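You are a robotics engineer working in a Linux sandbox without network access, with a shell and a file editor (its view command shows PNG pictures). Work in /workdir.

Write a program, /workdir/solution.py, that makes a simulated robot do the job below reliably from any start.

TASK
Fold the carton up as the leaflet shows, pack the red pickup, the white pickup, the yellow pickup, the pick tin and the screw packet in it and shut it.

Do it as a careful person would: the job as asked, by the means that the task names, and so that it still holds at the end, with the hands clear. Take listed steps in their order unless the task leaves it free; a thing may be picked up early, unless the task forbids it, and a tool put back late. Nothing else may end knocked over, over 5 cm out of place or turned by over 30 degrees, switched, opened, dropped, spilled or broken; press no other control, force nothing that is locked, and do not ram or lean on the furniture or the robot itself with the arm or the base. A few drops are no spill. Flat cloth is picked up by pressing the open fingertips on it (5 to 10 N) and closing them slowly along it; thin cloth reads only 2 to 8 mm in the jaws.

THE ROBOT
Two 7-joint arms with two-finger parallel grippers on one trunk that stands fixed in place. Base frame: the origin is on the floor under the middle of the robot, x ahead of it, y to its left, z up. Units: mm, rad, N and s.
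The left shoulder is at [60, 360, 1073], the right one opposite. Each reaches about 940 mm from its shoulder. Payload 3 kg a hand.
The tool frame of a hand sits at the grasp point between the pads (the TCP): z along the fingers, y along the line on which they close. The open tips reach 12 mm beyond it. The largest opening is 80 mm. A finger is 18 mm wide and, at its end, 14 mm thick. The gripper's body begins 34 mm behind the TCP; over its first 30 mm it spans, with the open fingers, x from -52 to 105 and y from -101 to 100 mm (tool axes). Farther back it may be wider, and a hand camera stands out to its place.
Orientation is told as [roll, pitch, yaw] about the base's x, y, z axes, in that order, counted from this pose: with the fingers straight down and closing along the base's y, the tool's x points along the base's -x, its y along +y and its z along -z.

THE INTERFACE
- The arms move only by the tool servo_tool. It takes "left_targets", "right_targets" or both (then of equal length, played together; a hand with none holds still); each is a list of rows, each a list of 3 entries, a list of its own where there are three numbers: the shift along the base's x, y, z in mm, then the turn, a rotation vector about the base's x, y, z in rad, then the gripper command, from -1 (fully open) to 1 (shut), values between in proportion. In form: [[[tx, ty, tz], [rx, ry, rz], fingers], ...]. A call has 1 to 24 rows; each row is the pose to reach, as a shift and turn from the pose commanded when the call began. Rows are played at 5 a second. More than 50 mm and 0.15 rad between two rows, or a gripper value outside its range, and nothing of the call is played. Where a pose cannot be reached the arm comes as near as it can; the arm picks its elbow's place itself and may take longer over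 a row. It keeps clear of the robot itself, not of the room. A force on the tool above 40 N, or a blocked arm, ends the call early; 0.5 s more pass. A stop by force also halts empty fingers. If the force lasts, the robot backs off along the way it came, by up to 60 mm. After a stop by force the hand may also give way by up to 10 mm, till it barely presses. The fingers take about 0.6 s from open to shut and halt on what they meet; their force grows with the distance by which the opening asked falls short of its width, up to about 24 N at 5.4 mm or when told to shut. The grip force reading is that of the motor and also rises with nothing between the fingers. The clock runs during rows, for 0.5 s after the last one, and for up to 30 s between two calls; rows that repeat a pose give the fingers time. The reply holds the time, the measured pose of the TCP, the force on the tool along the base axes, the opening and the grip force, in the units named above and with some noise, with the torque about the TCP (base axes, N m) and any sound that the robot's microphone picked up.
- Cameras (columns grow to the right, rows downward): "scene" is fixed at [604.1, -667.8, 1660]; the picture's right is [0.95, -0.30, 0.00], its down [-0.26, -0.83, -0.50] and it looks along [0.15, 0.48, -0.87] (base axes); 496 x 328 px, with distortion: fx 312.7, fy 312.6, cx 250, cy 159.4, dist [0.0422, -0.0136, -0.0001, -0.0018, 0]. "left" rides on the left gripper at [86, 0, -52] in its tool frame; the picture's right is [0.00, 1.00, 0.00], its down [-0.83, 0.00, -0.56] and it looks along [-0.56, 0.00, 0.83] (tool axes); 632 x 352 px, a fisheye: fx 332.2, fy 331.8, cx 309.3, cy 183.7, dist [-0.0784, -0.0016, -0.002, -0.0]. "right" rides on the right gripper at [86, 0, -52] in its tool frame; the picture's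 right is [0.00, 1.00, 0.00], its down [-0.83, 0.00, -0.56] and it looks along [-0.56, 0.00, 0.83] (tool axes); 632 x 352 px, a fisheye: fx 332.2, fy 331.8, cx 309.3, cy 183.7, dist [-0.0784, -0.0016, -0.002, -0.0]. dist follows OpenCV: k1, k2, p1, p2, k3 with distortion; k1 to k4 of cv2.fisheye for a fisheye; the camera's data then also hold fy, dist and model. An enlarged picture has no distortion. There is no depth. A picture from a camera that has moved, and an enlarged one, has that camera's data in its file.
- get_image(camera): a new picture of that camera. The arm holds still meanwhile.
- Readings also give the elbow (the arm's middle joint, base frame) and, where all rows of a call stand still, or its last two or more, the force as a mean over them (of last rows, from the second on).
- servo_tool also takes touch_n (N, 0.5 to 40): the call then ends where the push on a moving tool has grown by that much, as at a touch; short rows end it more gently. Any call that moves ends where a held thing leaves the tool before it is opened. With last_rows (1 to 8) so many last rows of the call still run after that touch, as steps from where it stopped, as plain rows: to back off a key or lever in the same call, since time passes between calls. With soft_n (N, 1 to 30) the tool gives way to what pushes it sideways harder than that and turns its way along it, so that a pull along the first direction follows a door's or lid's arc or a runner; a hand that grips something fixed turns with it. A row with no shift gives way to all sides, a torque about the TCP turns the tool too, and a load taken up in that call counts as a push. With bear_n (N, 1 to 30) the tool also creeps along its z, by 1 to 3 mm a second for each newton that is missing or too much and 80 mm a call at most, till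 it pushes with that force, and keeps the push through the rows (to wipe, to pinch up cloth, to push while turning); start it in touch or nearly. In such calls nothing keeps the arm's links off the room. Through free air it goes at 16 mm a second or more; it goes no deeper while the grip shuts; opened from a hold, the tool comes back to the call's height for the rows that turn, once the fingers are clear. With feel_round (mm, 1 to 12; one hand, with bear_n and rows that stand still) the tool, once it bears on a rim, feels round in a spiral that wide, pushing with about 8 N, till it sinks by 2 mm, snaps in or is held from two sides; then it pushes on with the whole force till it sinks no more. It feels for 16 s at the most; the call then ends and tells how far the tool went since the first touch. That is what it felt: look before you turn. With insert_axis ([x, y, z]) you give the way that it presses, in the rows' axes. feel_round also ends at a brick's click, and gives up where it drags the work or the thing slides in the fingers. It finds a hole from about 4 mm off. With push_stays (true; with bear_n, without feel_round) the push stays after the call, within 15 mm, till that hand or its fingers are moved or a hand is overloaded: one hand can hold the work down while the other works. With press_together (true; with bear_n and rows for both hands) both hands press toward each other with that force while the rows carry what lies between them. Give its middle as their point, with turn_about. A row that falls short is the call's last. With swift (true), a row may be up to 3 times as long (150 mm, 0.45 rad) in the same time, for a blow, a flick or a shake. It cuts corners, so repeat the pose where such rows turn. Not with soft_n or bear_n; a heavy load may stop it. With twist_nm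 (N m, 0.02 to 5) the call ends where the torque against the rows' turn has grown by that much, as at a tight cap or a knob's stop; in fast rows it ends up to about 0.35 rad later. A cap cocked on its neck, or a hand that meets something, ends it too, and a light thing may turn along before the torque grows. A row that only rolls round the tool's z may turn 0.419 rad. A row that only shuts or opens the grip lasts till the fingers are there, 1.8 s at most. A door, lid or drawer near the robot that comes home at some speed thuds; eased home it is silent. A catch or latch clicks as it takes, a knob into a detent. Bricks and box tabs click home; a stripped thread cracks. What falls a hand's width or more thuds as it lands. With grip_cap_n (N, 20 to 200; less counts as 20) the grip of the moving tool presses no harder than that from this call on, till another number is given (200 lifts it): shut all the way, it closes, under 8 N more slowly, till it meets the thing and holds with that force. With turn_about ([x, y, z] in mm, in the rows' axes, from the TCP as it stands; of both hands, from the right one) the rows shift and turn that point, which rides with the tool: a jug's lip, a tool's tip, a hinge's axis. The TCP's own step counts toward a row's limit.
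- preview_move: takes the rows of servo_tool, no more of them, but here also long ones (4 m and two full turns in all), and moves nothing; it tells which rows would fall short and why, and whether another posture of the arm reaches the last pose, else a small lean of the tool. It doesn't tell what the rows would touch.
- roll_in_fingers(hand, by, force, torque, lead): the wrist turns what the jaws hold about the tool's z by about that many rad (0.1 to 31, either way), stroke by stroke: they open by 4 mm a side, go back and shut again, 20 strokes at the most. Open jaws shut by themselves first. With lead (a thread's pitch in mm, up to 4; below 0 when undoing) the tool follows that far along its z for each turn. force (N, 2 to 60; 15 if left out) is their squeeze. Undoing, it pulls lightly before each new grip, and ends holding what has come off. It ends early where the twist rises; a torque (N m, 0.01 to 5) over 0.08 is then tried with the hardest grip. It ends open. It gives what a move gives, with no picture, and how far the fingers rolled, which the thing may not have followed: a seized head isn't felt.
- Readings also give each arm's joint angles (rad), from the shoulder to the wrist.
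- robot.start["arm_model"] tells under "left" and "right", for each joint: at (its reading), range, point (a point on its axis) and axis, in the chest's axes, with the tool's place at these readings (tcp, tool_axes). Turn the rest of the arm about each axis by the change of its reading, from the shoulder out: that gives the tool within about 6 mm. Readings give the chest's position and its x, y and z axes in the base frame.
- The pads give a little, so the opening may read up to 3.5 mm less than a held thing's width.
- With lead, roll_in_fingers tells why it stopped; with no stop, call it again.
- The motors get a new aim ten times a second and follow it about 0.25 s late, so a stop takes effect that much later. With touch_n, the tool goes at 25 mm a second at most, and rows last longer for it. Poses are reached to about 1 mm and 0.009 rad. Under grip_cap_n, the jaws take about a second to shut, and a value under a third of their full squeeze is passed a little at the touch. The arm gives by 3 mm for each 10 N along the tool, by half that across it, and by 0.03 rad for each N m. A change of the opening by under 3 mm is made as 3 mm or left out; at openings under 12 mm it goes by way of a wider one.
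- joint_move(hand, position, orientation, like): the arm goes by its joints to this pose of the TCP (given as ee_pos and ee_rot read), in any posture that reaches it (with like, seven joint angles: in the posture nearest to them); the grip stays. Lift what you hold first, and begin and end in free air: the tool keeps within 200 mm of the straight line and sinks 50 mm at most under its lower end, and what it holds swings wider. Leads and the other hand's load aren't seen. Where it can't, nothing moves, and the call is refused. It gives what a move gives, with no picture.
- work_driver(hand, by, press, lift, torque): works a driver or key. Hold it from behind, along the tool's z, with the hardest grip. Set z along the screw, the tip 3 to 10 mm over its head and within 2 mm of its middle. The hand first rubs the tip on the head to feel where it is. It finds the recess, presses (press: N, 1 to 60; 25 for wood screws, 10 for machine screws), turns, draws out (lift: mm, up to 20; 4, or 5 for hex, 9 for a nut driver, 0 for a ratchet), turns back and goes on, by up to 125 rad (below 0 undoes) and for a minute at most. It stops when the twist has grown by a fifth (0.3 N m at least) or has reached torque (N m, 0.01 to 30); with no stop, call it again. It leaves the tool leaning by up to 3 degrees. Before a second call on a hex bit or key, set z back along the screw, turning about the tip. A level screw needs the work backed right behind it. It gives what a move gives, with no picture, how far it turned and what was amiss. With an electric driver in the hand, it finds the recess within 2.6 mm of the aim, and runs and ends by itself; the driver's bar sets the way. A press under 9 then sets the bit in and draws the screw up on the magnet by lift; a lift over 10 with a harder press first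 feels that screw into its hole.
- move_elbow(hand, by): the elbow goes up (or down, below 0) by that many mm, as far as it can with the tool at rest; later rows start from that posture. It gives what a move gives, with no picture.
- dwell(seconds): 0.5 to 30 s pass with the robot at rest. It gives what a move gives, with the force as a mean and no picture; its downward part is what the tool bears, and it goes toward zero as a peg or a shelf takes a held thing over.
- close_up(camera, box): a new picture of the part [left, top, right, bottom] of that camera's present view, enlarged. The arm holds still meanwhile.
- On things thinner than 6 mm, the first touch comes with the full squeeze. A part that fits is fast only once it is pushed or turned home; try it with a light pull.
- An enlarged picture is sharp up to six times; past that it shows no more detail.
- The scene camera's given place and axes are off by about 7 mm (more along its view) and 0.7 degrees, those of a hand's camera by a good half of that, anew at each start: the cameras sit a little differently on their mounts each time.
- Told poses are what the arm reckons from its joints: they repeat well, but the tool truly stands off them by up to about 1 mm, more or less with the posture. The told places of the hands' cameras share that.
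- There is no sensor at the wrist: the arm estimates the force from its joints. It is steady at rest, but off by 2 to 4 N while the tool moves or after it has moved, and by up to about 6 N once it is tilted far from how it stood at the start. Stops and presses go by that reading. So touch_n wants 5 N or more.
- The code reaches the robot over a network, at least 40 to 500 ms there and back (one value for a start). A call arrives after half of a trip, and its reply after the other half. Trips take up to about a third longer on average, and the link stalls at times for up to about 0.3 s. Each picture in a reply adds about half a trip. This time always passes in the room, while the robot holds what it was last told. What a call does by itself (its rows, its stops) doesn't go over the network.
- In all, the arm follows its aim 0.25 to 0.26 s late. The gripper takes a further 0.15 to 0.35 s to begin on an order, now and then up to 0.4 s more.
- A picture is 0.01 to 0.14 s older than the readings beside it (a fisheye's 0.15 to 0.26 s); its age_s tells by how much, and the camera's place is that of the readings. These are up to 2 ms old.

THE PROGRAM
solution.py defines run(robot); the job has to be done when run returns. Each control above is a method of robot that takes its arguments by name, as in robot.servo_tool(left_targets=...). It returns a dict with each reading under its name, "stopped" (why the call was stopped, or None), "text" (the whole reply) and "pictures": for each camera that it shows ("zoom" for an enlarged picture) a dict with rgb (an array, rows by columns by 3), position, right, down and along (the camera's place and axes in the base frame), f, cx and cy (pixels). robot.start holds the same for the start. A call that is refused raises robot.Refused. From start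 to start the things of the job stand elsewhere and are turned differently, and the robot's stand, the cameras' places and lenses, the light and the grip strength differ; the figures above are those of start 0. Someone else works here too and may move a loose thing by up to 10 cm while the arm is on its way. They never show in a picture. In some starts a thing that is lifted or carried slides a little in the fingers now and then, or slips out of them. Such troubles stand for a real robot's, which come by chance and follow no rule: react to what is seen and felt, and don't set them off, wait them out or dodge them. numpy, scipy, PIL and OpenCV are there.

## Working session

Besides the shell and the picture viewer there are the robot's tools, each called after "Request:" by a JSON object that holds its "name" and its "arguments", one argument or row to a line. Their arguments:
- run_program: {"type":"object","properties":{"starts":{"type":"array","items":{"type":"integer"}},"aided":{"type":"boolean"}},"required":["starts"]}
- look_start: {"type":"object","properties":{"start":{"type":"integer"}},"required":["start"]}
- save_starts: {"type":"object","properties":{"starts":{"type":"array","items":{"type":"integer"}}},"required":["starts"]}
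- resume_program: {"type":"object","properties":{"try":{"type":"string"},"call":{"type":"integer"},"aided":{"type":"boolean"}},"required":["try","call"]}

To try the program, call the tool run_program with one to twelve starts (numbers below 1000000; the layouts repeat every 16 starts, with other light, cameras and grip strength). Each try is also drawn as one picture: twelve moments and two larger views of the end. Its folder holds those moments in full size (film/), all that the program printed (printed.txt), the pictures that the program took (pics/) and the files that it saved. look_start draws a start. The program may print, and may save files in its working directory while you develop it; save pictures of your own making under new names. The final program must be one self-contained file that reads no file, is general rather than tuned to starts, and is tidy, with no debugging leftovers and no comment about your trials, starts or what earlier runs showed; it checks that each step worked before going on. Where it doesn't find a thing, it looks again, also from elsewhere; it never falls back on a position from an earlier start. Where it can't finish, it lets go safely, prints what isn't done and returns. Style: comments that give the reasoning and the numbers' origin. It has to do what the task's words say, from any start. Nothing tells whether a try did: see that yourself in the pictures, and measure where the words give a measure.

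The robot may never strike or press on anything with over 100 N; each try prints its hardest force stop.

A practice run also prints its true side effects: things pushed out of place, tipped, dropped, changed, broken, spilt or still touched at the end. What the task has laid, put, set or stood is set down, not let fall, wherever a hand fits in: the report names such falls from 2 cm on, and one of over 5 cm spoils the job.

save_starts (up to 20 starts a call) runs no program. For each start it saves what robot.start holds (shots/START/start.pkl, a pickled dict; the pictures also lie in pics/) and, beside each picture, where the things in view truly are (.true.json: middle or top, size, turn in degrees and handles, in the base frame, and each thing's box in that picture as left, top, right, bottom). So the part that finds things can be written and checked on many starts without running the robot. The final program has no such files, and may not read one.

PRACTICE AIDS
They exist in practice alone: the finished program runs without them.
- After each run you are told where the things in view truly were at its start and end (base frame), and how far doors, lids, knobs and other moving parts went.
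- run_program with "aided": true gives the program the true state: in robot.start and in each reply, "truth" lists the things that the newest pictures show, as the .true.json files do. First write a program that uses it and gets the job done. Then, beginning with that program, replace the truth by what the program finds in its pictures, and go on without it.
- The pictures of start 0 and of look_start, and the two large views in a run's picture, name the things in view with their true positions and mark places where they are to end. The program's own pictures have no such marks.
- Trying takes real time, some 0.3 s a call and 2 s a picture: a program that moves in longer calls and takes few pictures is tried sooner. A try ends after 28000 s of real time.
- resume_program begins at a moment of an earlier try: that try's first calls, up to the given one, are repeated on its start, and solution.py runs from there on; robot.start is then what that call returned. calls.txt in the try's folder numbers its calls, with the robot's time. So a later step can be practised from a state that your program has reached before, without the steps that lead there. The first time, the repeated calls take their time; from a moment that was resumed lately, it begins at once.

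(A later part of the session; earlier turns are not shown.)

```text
truly, at the end (base frame, mm): carton middle [626.0, -129.0, 741.0], turned -180.0 degrees; red pickup middle [585.0, -103.0, 752.0], turned -90.0 degrees; carton inside top [626.0, -131.0, 743.0], turned -180.0 degrees; white pickup middle [625.0, -98.0, 752.0], turned -90.0 degrees; yellow pickup middle [665.0, -100.0, 752.0], turned -90.0 degrees; pick tin middle [655.0, -175.0, 751.0], turned -24.0 degrees; screw packet middle [586.0, -172.0, 751.0], turned -90.0 degrees; packing board middle [724.0, 174.0, 744.0], turned -74.0 degrees; carton wall top middle [626.0, -46.0, 791.0], turned to 89.4 degrees (shut 90.0, open 0.0); carton front wall middle [626.0, -42.0, 766.0], turned to 89.4 degrees (shut 90.0, open 0.0); carton inner wall middle [626.0, -50.0, 766.0], turned to 89.8 degrees (shut 90.0, open 0.0); grey t-shirt middle [715.0, 456.0, 781.0], its own corners (two of the hem, then the upper outer ends) [[579.0, 500.0, 742.0], [715.0, 474.0, 741.0], [629.0, 379.0, 743.0], [645.0, 535.0, 741.0]], the middle of its top edge [854.0, 447.0, 749.0], 13% lying open; carton right side middle [540.0, -130.0, 766.0], turned to 90.1 degrees (shut 90.0, open 0.0); carton right lid wing middle [547.0, -134.0, 771.0], turned to 97.3 degrees (shut 90.0, open 0.0); carton lid middle [626.0, -136.0, 790.0], turned to 92.6 degrees (shut 90.0, open 0.0); carton right back ear middle [568.0, -213.0, 766.0], turned to 89.4 degrees (shut 90.0, open 0.0)
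truly, parts that move: carton front wall turns from 90 (shut) to 0 (open) degrees: -0 at the start, -0.4 to 93.6 on the way, 89.4 at the end; carton right side turns from 90 (shut) to 0 (open) degrees: 0 at the start, 0 to 140.4 on the way, 90.1 at the end; carton wall top turns from 90 (shut) to 0 (open) degrees: -0 at the start, -0.5 to 98.3 on the way, 89.4 at the end; carton left side turns from 90 (shut) to 0 (open) degrees: 0 at the start, -0.1 to 143.7 on the way, 90.7 at the end; carton back wall turns from 90 (shut) to 0 (open) degrees: -0 at the start, -0.7 to 90.6 on the way, 87.5 at the end; carton right front ear turns from 90 (shut) to 0 (open) degrees: -0 at the start, -7.3 to 125.8 on the way, 89.6 at the end; carton inner wall turns from 90 (shut) to 0 (open) degrees: -0 at the start, -0 to 106.7 on the way, 89.8 at the end; carton left front ear turns from 90 (shut) to 0 (open) degrees: -0 at the start, -15.8 to 127.1 on the way, 89.6 at the end
Trouble with packing the red pickup: it slipped out of the fingers.
The carton is folded, packed and shut.

start 151: the program ran to its end; ended at 1271 s after 535 calls; force stops 0; side effects: none; picture: runs/132_start151/film.png
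truly, at the start (base frame, mm): carton middle [696.0, -274.0, 741.0], turned -154.0 degrees; red pickup middle [820.0, 140.0, 758.0], turned -87.0 degrees; carton inside top [697.0, -276.0, 743.0], turned -154.0 degrees; white pickup middle [762.0, 134.0, 758.0], turned -96.0 degrees; yellow pickup middle [704.0, 127.0, 758.0], turned -89.0 degrees; pick tin middle [631.0, 174.0, 757.0], turned -81.0 degrees; screw packet middle [629.0, 94.0, 757.0], turned -97.0 degrees; carton right front ear middle [548.0, -220.0, 741.0], turned to -0.0 degrees (shut 90.0, open 0.0); carton inner wall middle [624.0, -124.0, 741.0], turned to 0.0 degrees (shut 90.0, open 0.0); carton wall top middle [636.0, -148.0, 741.0], turned to -0.0 degrees (shut 90.0, open 0.0); grey t-shirt middle [715.0, 356.0, 781.0], its own corners (two of the hem, then the upper outer ends) [[579.0, 400.0, 742.0], [715.0, 374.0, 741.0], [629.0, 279.0, 743.0], [645.0, 434.0, 741.0]], the middle of its top edge [854.0, 347.0, 749.0], 13% lying open; carton front wall middle [648.0, -174.0, 741.0], turned to -0.0 degrees (shut 90.0, open 0.0); carton right side middle [596.0, -322.0, 741.0], turned to 0.0 degrees (shut 90.0, open 0.0); packing board middle [715.0, 133.0, 744.0], turned -91.0 degrees; carton left front ear middle [748.0, -125.0, 741.0], turned to -0.0 degrees (shut 90.0, open 0.0); carton right back ear middle [644.0, -422.0, 741.0], turned to 0.0 degrees (shut 90.0, open 0.0)
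truly, at the end (base frame, mm): carton middle [626.0, -128.0, 741.0], turned 180.0 degrees; red pickup middle [585.0, -102.0, 752.0], turned -90.0 degrees; carton inside top [626.0, -130.0, 743.0], turned 180.0 degrees; white pickup middle [626.0, -100.0, 752.0], turned -91.0 degrees; yellow pickup middle [666.0, -102.0, 752.0], turned -90.0 degrees; pick tin middle [655.0, -176.0, 751.0], turned -41.0 degrees; screw packet middle [586.0, -172.0, 751.0], turned -95.0 degrees; packing board middle [715.0, 133.0, 744.0], turned -91.0 degrees; grey t-shirt middle [715.0, 356.0, 781.0], its own corners (two of the hem, then the upper outer ends) [[579.0, 400.0, 742.0], [715.0, 374.0, 741.0], [629.0, 279.0, 743.0], [645.0, 434.0, 741.0]], the middle of its top edge [854.0, 347.0, 749.0], 13% lying open; carton wall top middle [626.0, -45.0, 790.0], turned to 90.6 degrees (shut 90.0, open 0.0); carton front wall middle [626.0, -42.0, 766.0], turned to 89.4 degrees (shut 90.0, open 0.0); carton inner wall middle [626.0, -49.0, 766.0], turned to 88.6 degrees (shut 90.0, open 0.0); carton right side middle [540.0, -128.0, 766.0], turned to 90.8 degrees (shut 90.0, open 0.0); carton right lid wing middle [546.0, -132.0, 770.0], turned to 97.2 degrees (shut 90.0, open 0.0); carton lid middle [626.0, -135.0, 789.0], turned to 93.5 degrees (shut 90.0, open 0.0); carton right back ear middle [567.0, -212.0, 766.0], turned to 89.5 degrees (shut 90.0, open 0.0)
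truly, parts that move: carton right front ear turns from 90 (shut) to 0 (open) degrees: -0 at the start, -7.7 to 128.6 on the way, 89.6 at the end; carton inner wall turns from 90 (shut) to 0 (open) degrees: 0 at the start, 0 to 109.1 on the way, 88.6 at the end; carton wall top turns from 90 (shut) to 0 (open) degrees: -0 at the start, -0.6 to 98.1 on the way, 90.6 at the end; carton front wall turns from 90 (shut) to 0 (open) degrees: -0 at the start, -0.1 to 93.9 on the way, 89.4 at the end; carton right side turns from 90 (shut) to 0 (open) degrees: 0 at the start, 0 to 140.6 on the way, 90.8 at the end; carton left front ear turns from 90 (shut) to 0 (open) degrees: -0 at the start, -15.6 to 123.6 on the way, 89.6 at the end; carton right back ear turns from 90 (shut) to 0 (open) degrees: 0 at the start, -7.8 to 165 on the way, 89.5 at the end; carton left side turns from 90 (shut) to 0 (open) degrees: 0 at the start, -0.1 to 143.7 on the way, 90.9 at the end
The carton is folded, packed and shut.

start 152: the program ran to its end; ended at 1256 s after 542 calls; force stops 0; side effects: none; picture: runs/132_start152/film.png
truly, at the start (base frame, mm): carton middle [721.0, -164.0, 741.0], turned 173.0 degrees; red pickup middle [840.0, 157.0, 758.0], turned -94.0 degrees; carton inside top [720.0, -166.0, 743.0], turned 173.0 degrees; white pickup middle [781.0, 157.0, 758.0], turned -103.0 degrees; yellow pickup middle [723.0, 157.0, 758.0], turned -96.0 degrees; pick tin middle [656.0, 213.0, 757.0], turned -88.0 degrees; screw packet middle [645.0, 133.0, 757.0], turned -104.0 degrees; carton back wall middle [706.0, -274.0, 741.0], turned to -0.0 degrees (shut 90.0, open 0.0); carton right side middle [610.0, -150.0, 741.0], turned to 0.0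 degrees (shut 90.0, open 0.0); carton right back ear middle [596.0, -259.0, 741.0], turned to 0.0 degrees (shut 90.0, open 0.0); grey t-shirt middle [715.0, 456.0, 781.0], its own corners (two of the hem, then the upper outer ends) [[579.0, 500.0, 742.0], [715.0, 474.0, 741.0], [629.0, 379.0, 743.0], [645.0, 534.0, 741.0]], the middle of its top edge [854.0, 447.0, 749.0], 13% lying open; carton left side middle [831.0, -178.0, 741.0], turned to 0.0 degrees (shut 90.0, open 0.0); carton front wall middle [735.0, -54.0, 741.0], turned to -0.0 degrees (shut 90.0, open 0.0); carton left back ear middle [816.0, -288.0, 741.0], turned to 0.0 degrees (shut 90.0, open 0.0); carton right front ear middle [625.0, -38.0, 741.0], turned to -0.0 degrees (shut 90.0, open 0.0); carton lid middle [692.0, -380.0, 741.0], turned to 0.0 degrees (shut 90.0, open 0.0)
truly, at the end (base frame, mm): carton middle [627.0, -129.0, 741.0], turned -180.0 degrees; red pickup middle [585.0, -102.0, 752.0], turned -90.0 degrees; carton inside top [627.0, -130.0, 743.0], turned -180.0 degrees; white pickup middle [625.0, -101.0, 752.0], turned -90.0 degrees; yellow pickup middle [664.0, -101.0, 752.0], turned -90.0 degrees; pick tin middle [656.0, -176.0, 751.0], turned -48.0 degrees; screw packet middle [586.0, -173.0, 751.0], turned -90.0 degrees; packing board middle [735.0, 161.0, 744.0], turned -98.0 degrees; carton wall top middle [626.0, -45.0, 791.0], turned to 89.9 degrees (shut 90.0, open 0.0); carton front wall middle [626.0, -42.0, 766.0], turned to 89.4 degrees (shut 90.0, open 0.0); carton inner wall middle [626.0, -49.0, 766.0], turned to 89.2 degrees (shut 90.0, open 0.0); grey t-shirt middle [715.0, 456.0, 781.0], its own corners (two of the hem, then the upper outer ends) [[579.0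, 500.0, 742.0], [715.0, 474.0, 741.0], [629.0, 379.0, 743.0], [645.0, 534.0, 741.0]], the middle of its top edge [854.0, 447.0, 749.0], 13% lying open; carton right side middle [540.0, -130.0, 766.0], turned to 89.6 degrees (shut 90.0, open 0.0); carton right lid wing middle [547.0, -134.0, 770.0], turned to 97.4 degrees (shut 90.0, open 0.0); carton lid middle [627.0, -136.0, 789.0], turned to 93.3 degrees (shut 90.0, open 0.0); carton right back ear middle [569.0, -213.0, 766.0], turned to 89.4 degrees (shut 90.0, open 0.0)
truly, parts that move: carton back wall turns from 90 (shut) to 0 (open) degrees: -0 at the start, -0.3 to 90.7 on the way, 87.5 at the end; carton right side turns from 90 (shut) to 0 (open) degrees: 0 at the start, 0 to 139.3 on the way, 89.6 at the end; carton right back ear turns from 90 (shut) to 0 (open) degrees: 0 at the start, -6 to 163.9 on the way, 89.4 at the end; carton left side turns from 90 (shut) to 0 (open) degrees: 0 at the start, -0.1 to 143.8 on the way, 90.9 at the end; carton front wall turns from 90 (shut) to 0 (open) degrees: -0 at the start, -1.3 to 93.7 on the way, 89.4 at the end; carton left back ear turns from 90 (shut) to 0 (open) degrees: 0 at the start, -16.3 to 162.2 on the way, 89.5 at the end; carton right front ear turns from 90 (shut) to 0 (open) degrees: -0 at the start, -5.9 to 126.3 on the way, 89.6 at the end; carton lid turns from 90 (shut) to 0 (open) degrees: 0 at the start, -3 to 93.3 on the way, 93.3 at the end
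The carton is folded, packed and shut.

start 153: the program ran to its end; ended at 1149 s after 544 calls; force stops 1, the hardest at 40 N; side effects: none; picture: runs/132_start153/film.png
truly, at the start (base frame, mm): carton middle [722.0, -211.0, 741.0], turned -162.0 degrees; red pickup middle [820.0, 116.0, 758.0], turned -74.0 degrees; carton inside top [722.0, -212.0, 743.0], turned -162.0 degrees; white pickup middle [765.0, 96.0, 758.0], turned -83.0 degrees; yellow pickup middle [710.0, 77.0, 758.0], turned -76.0 degrees; pick tin middle [628.0, 107.0, 757.0], turned -68.0 degrees; screw packet middle [644.0, 28.0, 757.0], turned -84.0 degrees; carton right side middle [616.0, -246.0, 741.0], turned to 0.0 degrees (shut 90.0, open 0.0); carton right front ear middle [581.0, -139.0, 741.0], turned to -0.0 degrees (shut 90.0, open 0.0); packing board middle [720.0, 85.0, 744.0], turned -78.0 degrees; grey t-shirt middle [715.0, 356.0, 781.0], its own corners (two of the hem, then the upper outer ends) [[579.0, 400.0, 742.0], [715.0, 374.0, 741.0], [629.0, 279.0, 743.0], [645.0, 434.0, 741.0]], the middle of its top edge [854.0, 347.0, 749.0], 13% lying open; carton right back ear middle [651.0, -351.0, 741.0], turned to 0.0 degrees (shut 90.0, open 0.0); carton front wall middle [687.0, -105.0, 741.0], turned to -0.0 degrees (shut 90.0, open 0.0); carton wall top middle [678.0, -79.0, 741.0], turned to -0.0 degrees (shut 90.0, open 0.0); carton inner wall middle [669.0, -53.0, 741.0], turned to -0.0 degrees (shut 90.0, open 0.0); carton back wall middle [757.0, -317.0, 741.0], turned to -0.0 degrees (shut 90.0, open 0.0)
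truly, at the end (base frame, mm): carton middle [626.0, -129.0, 741.0], turned 180.0 degrees; red pickup middle [584.0, -101.0, 752.0], turned -91.0 degrees; carton inside top [626.0, -131.0, 743.0], turned 180.0 degrees; white pickup middle [625.0, -97.0, 752.0], turned -90.0 degrees; yellow pickup middle [664.0, -101.0, 752.0], turned -90.0 degrees; pick tin middle [654.0, -174.0, 751.0], turned -28.0 degrees; screw packet middle [586.0, -170.0, 751.0], turned -89.0 degrees; grey t-shirt middle [715.0, 356.0, 781.0], its own corners (two of the hem, then the upper outer ends) [[579.0, 400.0, 742.0], [715.0, 374.0, 741.0], [629.0, 279.0, 743.0], [645.0, 434.0, 741.0]], the middle of its top edge [854.0, 347.0, 749.0], 13% lying open; carton wall top middle [626.0, -46.0, 791.0], turned to 89.9 degrees (shut 90.0, open 0.0); packing board middle [720.0, 85.0, 744.0], turned -78.0 degrees; carton front wall middle [626.0, -43.0, 766.0], turned to 89.4 degrees (shut 90.0, open 0.0); carton inner wall middle [626.0, -50.0, 766.0], turned to 89.3 degrees (shut 90.0, open 0.0); carton right side middle [540.0, -129.0, 766.0], turned to 90.8 degrees (shut 90.0, open 0.0); carton right lid wing middle [546.0, -133.0, 770.0], turned to 97.2 degrees (shut 90.0, open 0.0); carton lid middle [626.0, -136.0, 789.0], turned to 93.8 degrees (shut 90.0, open 0.0); carton right back ear middle [566.0, -212.0, 766.0], turned to 89.5 degrees (shut 90.0, open 0.0)
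truly, parts that move: carton right side turns from 90 (shut) to 0 (open) degrees: 0 at the start, 0 to 140.6 on the way, 90.8 at the end; carton right front ear turns from 90 (shut) to 0 (open) degrees: -0 at the start, -7.8 to 129.1 on the way, 89.6 at the end; carton right back ear turns from 90 (shut) to 0 (open) degrees: 0 at the start, -7.9 to 163.4 on the way, 89.5 at the end; carton front wall turns from 90 (shut) to 0 (open) degrees: -0 at the start, -0.3 to 94 on the way, 89.4 at the end; carton wall top turns from 90 (shut) to 0 (open) degrees: -0 at the start, -0.6 to 98.7 on the way, 89.9 at the end; carton inner wall turns from 90 (shut) to 0 (open) degrees: -0 at the start, -0 to 107.2 on the way, 89.3 at the end; carton back wall turns from 90 (shut) to 0 (open) degrees: -0 at the start, -0.6 to 90.6 on the way, 87.5 at the end; carton left side turns from 90 (shut) to 0 (open) degrees: 0 at the start, -0.1 to 144.1 on the way, 91 at the end
Trouble with laying the blank at the edge: stopped in row 4 (right hand): the force on the tool passed its limit at 40 N.
The carton is folded, packed and shut.

start 154: the program ran to its end; ended at 1186 s after 570 calls; force stops 0; side effects: none; picture: runs/132_start154/film.png
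truly, at the start (base frame, mm): carton middle [724.0, -227.0, 741.0], turned 170.0 degrees; red pickup middle [694.0, 89.0, 758.0], turned 105.0 degrees; carton inside top [724.0, -229.0, 743.0], turned 170.0 degrees; white pickup middle [749.0, 108.0, 758.0], turned 96.0 degrees; yellow pickup middle [805.0, 126.0, 758.0], turned 103.0 degrees; pick tin middle [886.0, 95.0, 757.0], turned 111.0 degrees; screw packet middle [871.0, 173.0, 757.0], turned 95.0 degrees; carton right back ear middle [595.0, -316.0, 741.0], turned to 0.0 degrees (shut 90.0, open 0.0); carton right side middle [615.0, -207.0, 741.0], turned to 0.0 degrees (shut 90.0, open 0.0); carton back wall middle [704.0, -337.0, 741.0], turned to -0.0 degrees (shut 90.0, open 0.0); carton right lid wing middle [584.0, -426.0, 741.0], turned to 0.0 degrees (shut 90.0, open 0.0); carton right front ear middle [635.0, -97.0, 741.0], turned to -0.0 degrees (shut 90.0, open 0.0); grey t-shirt middle [715.0, 356.0, 781.0], its own corners (two of the hem, then the upper outer ends) [[579.0, 400.0, 742.0], [715.0, 374.0, 741.0], [629.0, 279.0, 743.0], [645.0, 434.0, 741.0]], the middle of its top edge [854.0, 347.0, 749.0], 13% lying open; carton lid middle [684.0, -441.0, 741.0], turned to 0.0 degrees (shut 90.0, open 0.0); carton front wall middle [744.0, -118.0, 741.0], turned to -0.0 degrees (shut 90.0, open 0.0); carton wall top middle [749.0, -91.0, 741.0], turned to -0.0 degrees (shut 90.0, open 0.0)
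truly, at the end (base frame, mm): carton middle [626.0, -129.0, 741.0], turned -180.0 degrees; red pickup middle [582.0, -102.0, 752.0], turned 90.0 degrees; carton inside top [626.0, -131.0, 743.0], turned -180.0 degrees; white pickup middle [619.0, -101.0, 752.0], turned 90.0 degrees; yellow pickup middle [662.0, -101.0, 752.0], turned 90.0 degrees; pick tin middle [655.0, -175.0, 751.0], turned 111.0 degrees; screw packet middle [586.0, -172.0, 751.0], turned 95.0 degrees; grey t-shirt middle [715.0, 356.0, 781.0], its own corners (two of the hem, then the upper outer ends) [[579.0, 400.0, 742.0], [715.0, 374.0, 741.0], [629.0, 279.0, 743.0], [645.0, 434.0, 741.0]], the middle of its top edge [854.0, 347.0, 749.0], 13% lying open; carton wall top middle [625.0, -46.0, 791.0], turned to 89.0 degrees (shut 90.0, open 0.0); carton front wall middle [625.0, -42.0, 766.0], turned to 89.4 degrees (shut 90.0, open 0.0); carton inner wall middle [625.0, -49.0, 766.0], turned to 90.2 degrees (shut 90.0, open 0.0); packing board middle [795.0, 119.0, 744.0], turned 101.0 degrees; carton right side middle [539.0, -129.0, 766.0], turned to 90.0 degrees (shut 90.0, open 0.0); carton right lid wing middle [546.0, -133.0, 771.0], turned to 97.3 degrees (shut 90.0, open 0.0); carton lid middle [626.0, -136.0, 789.0], turned to 93.2 degrees (shut 90.0, open 0.0); carton right back ear middle [567.0, -213.0, 766.0], turned to 89.4 degrees (shut 90.0, open 0.0)
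truly, parts that move: carton right back ear turns from 90 (shut) to 0 (open) degrees: 0 at the start, -8.6 to 162.4 on the way, 89.4 at the end; carton right side turns from 90 (shut) to 0 (open) degrees: 0 at the start, 0 to 141 on the way, 90 at the end; carton back wall turns from 90 (shut) to 0 (open) degrees: -0 at the start, -0.4 to 90.7 on the way, 87.5 at the end; carton right lid wing turns from 90 (shut) to 0 (open) degrees: 0 at the start, 0 to 170.8 on the way, 97.3 at the end; carton right front ear turns from 90 (shut) to 0 (open) degrees: -0 at the start, -8.5 to 127.4 on the way, 89.6 at the end; carton lid turns from 90 (shut) to 0 (open) degrees: 0 at the start, -3 to 93.2 on the way, 93.2 at the end; carton front wall turns from 90 (shut) to 0 (open) degrees: -0 at the start, -0.1 to 93.8 on the way, 89.4 at the end; carton wall top turns from 90 (shut) to 0 (open) degrees: -0 at the start, -0.6 to 98.5 on the way, 89 at the end
The carton is folded, packed and shut.

start 155: the program ran to its end; ended at 1095 s after 527 calls; force stops 0; side effects: none; picture: runs/132_start155/film.png
truly, at the start (base frame, mm): carton middle [758.0, -253.0, 741.0], turned 165.0 degrees; red pickup middle [610.0, 125.0, 758.0], turned 77.0 degrees; carton inside top [758.0, -254.0, 743.0], turned 165.0 degrees; white pickup middle [668.0, 116.0, 758.0], turned 68.0 degrees; yellow pickup middle [725.0, 106.0, 758.0], turned 75.0 degrees; pick tin middle [782.0, 41.0, 757.0], turned 83.0 degrees; screw packet middle [806.0, 117.0, 757.0], turned 67.0 degrees; grey t-shirt middle [715.0, 356.0, 781.0], its own corners (two of the hem, then the upper outer ends) [[579.0, 400.0, 742.0], [715.0, 374.0, 741.0], [629.0, 279.0, 743.0], [645.0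, 435.0, 741.0]], the middle of its top edge [854.0, 347.0, 749.0], 13% lying open; carton right back ear middle [623.0, -332.0, 741.0], turned to 0.0 degrees (shut 90.0, open 0.0); carton right side middle [650.0, -225.0, 741.0], turned to 0.0 degrees (shut 90.0, open 0.0); packing board middle [713.0, 104.0, 744.0], turned 73.0 degrees; carton right lid wing middle [605.0, -441.0, 741.0], turned to 0.0 degrees (shut 90.0, open 0.0); carton back wall middle [730.0, -360.0, 741.0], turned to -0.0 degrees (shut 90.0, open 0.0); carton right front ear middle [679.0, -116.0, 741.0], turned to -0.0 degrees (shut 90.0, open 0.0); carton lid middle [703.0, -463.0, 741.0], turned to 0.0 degrees (shut 90.0, open 0.0); carton front wall middle [786.0, -145.0, 741.0], turned to -0.0 degrees (shut 90.0, open 0.0)
truly, at the end (base frame, mm): carton middle [627.0, -129.0, 741.0], turned 180.0 degrees; red pickup middle [584.0, -103.0, 752.0], turned 89.0 degrees; carton inside top [627.0, -130.0, 743.0], turned 180.0 degrees; white pickup middle [623.0, -100.0, 752.0], turned 89.0 degrees; yellow pickup middle [663.0, -102.0, 752.0], turned 90.0 degrees; pick tin middle [655.0, -175.0, 751.0], turned 123.0 degrees; screw packet middle [588.0, -172.0, 751.0], turned 89.0 degrees; grey t-shirt middle [715.0, 356.0, 781.0], its own corners (two of the hem, then the upper outer ends) [[579.0, 400.0, 742.0], [715.0, 374.0, 741.0], [629.0, 279.0, 743.0], [645.0, 435.0, 741.0]], the middle of its top edge [854.0, 347.0, 749.0], 13% lying open; packing board middle [713.0, 104.0, 744.0], turned 73.0 degrees; carton wall top middle [628.0, -45.0, 790.0], turned to 90.9 degrees (shut 90.0, open 0.0); carton front wall middle [628.0, -42.0, 766.0], turned to 89.4 degrees (shut 90.0, open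 0.0); carton inner wall middle [628.0, -49.0, 766.0], turned to 88.3 degrees (shut 90.0, open 0.0); carton right side middle [541.0, -128.0, 766.0], turned to 90.3 degrees (shut 90.0, open 0.0); carton right lid wing middle [548.0, -132.0, 770.0], turned to 96.9 degrees (shut 90.0, open 0.0); carton lid middle [627.0, -136.0, 789.0], turned to 93.4 degrees (shut 90.0, open 0.0); carton right back ear middle [568.0, -212.0, 766.0], turned to 89.5 degrees (shut 90.0, open 0.0)
truly, parts that move: carton right back ear turns from 90 (shut) to 0 (open) degrees: 0 at the start, -8.2 to 162.4 on the way, 89.5 at the end; carton right side turns from 90 (shut) to 0 (open) degrees: 0 at the start, 0 to 140.8 on the way, 90.3 at the end; carton right lid wing turns from 90 (shut) to 0 (open) degrees: 0 at the start, -1.1 to 170.2 on the way, 96.9 at the end; carton back wall turns from 90 (shut) to 0 (open) degrees: -0 at the start, -0.7 to 90.6 on the way, 87.5 at the end; carton right front ear turns from 90 (shut) to 0 (open) degrees: -0 at the start, -8.1 to 126.6 on the way, 89.6 at the end; carton lid turns from 90 (shut) to 0 (open) degrees: 0 at the start, -3 to 93.4 on the way, 93.4 at the end; carton front wall turns from 90 (shut) to 0 (open) degrees: -0 at the start, -0.8 to 94 on the way, 89.4 at the end; carton wall top turns from 90 (shut) to 0 (open) degrees: -0 at the start, -0.6 to 98.5 on the way, 90.9 at the end
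The carton is folded, packed and shut.

start 156: the program ran to its end; ended at 1446 s after 577 calls; force stops 0; side effects: none; picture: runs/132_start156/film.png
truly, at the start (base frame, mm): carton middle [715.0, -216.0, 741.0], turned -178.0 degrees; red pickup middle [678.0, 94.0, 758.0], turned 94.0 degrees; carton inside top [716.0, -218.0, 743.0], turned -178.0 degrees; white pickup middle [736.0, 102.0, 758.0], turned 85.0 degrees; yellow pickup middle [794.0, 110.0, 758.0], turned 92.0 degrees; pick tin middle [868.0, 64.0, 757.0], turned 100.0 degrees; screw packet middle [868.0, 144.0, 757.0], turned 84.0 degrees; carton right side middle [604.0, -219.0, 741.0], turned to 0.0 degrees (shut 90.0, open 0.0); carton right back ear middle [608.0, -330.0, 741.0], turned to 0.0 degrees (shut 90.0, open 0.0); carton right front ear middle [601.0, -107.0, 741.0], turned to -0.0 degrees (shut 90.0, open 0.0); carton back wall middle [719.0, -327.0, 741.0], turned to -0.0 degrees (shut 90.0, open 0.0); carton front wall middle [712.0, -105.0, 741.0], turned to -0.0 degrees (shut 90.0, open 0.0); carton right lid wing middle [621.0, -439.0, 741.0], turned to 0.0 degrees (shut 90.0, open 0.0); carton wall top middle [711.0, -77.0, 741.0], turned to -0.0 degrees (shut 90.0, open 0.0); carton lid middle [722.0, -433.0, 741.0], turned to 0.0 degrees (shut 90.0, open 0.0); carton inner wall middle [710.0, -49.0, 741.0], turned to -0.0 degrees (shut 90.0, open 0.0)
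truly, at the end (base frame, mm): carton middle [628.0, -130.0, 741.0], turned 180.0 degrees; red pickup middle [583.0, -100.0, 752.0], turned 89.0 degrees; carton inside top [628.0, -132.0, 743.0], turned 180.0 degrees; white pickup middle [623.0, -101.0, 752.0], turned 89.0 degrees; yellow pickup middle [664.0, -102.0, 752.0], turned 89.0 degrees; pick tin middle [656.0, -176.0, 751.0], turned 100.0 degrees; screw packet middle [588.0, -173.0, 751.0], turned 88.0 degrees; grey t-shirt middle [715.0, 356.0, 781.0], its own corners (two of the hem, then the upper outer ends) [[579.0, 400.0, 742.0], [715.0, 374.0, 741.0], [629.0, 279.0, 743.0], [645.0, 435.0, 741.0]], the middle of its top edge [854.0, 347.0, 749.0], 13% lying open; carton wall top middle [629.0, -46.0, 790.0], turned to 91.0 degrees (shut 90.0, open 0.0); carton front wall middle [629.0, -43.0, 766.0], turned to 89.4 degrees (shut 90.0, open 0.0); carton inner wall middle [629.0, -50.0, 766.0], turned to 88.2 degrees (shut 90.0, open 0.0); carton lid flap middle [629.0, -55.0, 766.0], turned to 85.8 degrees (shut 90.0, open 0.0); packing board middle [782.0, 104.0, 744.0], turned 90.0 degrees; carton right side middle [542.0, -129.0, 766.0], turned to 89.9 degrees (shut 90.0, open 0.0); carton right lid wing middle [549.0, -133.0, 769.0], turned to 97.8 degrees (shut 90.0, open 0.0); carton lid middle [628.0, -137.0, 788.0], turned to 93.9 degrees (shut 90.0, open 0.0)
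truly, parts that move: carton right side turns from 90 (shut) to 0 (open) degrees: 0 at the start, 0 to 140.4 on the way, 89.9 at the end; carton right back ear turns from 90 (shut) to 0 (open) degrees: 0 at the start, -7.5 to 164 on the way, 89.4 at the end; carton right front ear turns from 90 (shut) to 0 (open) degrees: -0 at the start, -7.4 to 127.6 on the way, 89.6 at the end; carton back wall turns from 90 (shut) to 0 (open) degrees: -0 at the start, -0.2 to 90.7 on the way, 87.5 at the end; carton front wall turns from 90 (shut) to 0 (open) degrees: -0 at the start, -0.1 to 93.6 on the way, 89.4 at the end; carton right lid wing turns from 90 (shut) to 0 (open) degrees: 0 at the start, -1.7 to 170.7 on the way, 97.8 at the end; carton wall top turns from 90 (shut) to 0 (open) degrees: -0 at the start, -0.6 to 98.6 on the way, 91 at the end; carton lid turns from 90 (shut) to 0 (open) degrees: 0 at the start, -3.1 to 93.9 on the way, 93.9 at the end
The carton is folded, packed and shut.
```

```bash
cd /workdir && ls -la --time-style=full-iso solution.py && wc -l solution.py && cp solution.py final_132.py && python3 -m py_compile solution.py && echo compiles && grep -nE "open\(|pickle|np\.load|imread|imwrite|\.save\(|truth|import " solution.py; echo ---; grep -niE "start [0-9]+|trial|earlier run|debug|TODO" solution.py; echo ---; ls -dt --time-style=full-iso -l */ | head -5; sed -n 1,40p solution.py
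```

```text
-rw-r--r-- 1 agent agent 104065 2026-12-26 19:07:39.617944283 +0000 solution.py
1938 solution.py
compiles
7:import contextlib
8:import math
9:import re
11:import cv2
12:import numpy as np
13:from scipy.spatial.transform import Rotation
---
---
drwxr-xr-x   2 agent agent  4096 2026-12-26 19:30:37.453994642 +0000 __pycache__/
drwxr-xr-x 285 agent agent 12288 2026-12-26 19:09:41.589948741 +0000 runs/
drwxr-xr-x   2 agent agent  4096 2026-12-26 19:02:13.237932354 +0000 v/
drwxr-xr-x   2 agent agent  4096 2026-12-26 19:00:50.328119613 +0000 src_131/
drwxr-xr-x 138 agent agent  4096 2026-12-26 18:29:58.969861658 +0000 shots/
"""Folds the roll-end mailer as the leaflet shows, packs five things in it and shuts it.

Units are mm, degrees and N. The carton frame has its origin under the middle of the base, +y toward
the front wall (the one that rolls over), -y toward the lid and z up. The carton is worked with its
front toward the left arm, so "near" is its side at -x and "far" its side at +x.
"""
import contextlib
import math
import re

import cv2
import numpy as np
from scipy.spatial.transform import Rotation

LEFT, RIGHT = 'left', 'right'
EX, EY, UP = np.eye(3)


class Trouble(Exception):
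    """A step did not work out; the message says how."""


# ---------------------------------------------------------------- geometry

def vec(*parts):
    return np.array(parts, float)


def unit(v):
    return v / np.linalg.norm(v, axis=-1, keepdims=True)


def sin(angle):
    return math.sin(math.radians(angle))


def cos(angle):
    return math.cos(math.radians(angle))
```

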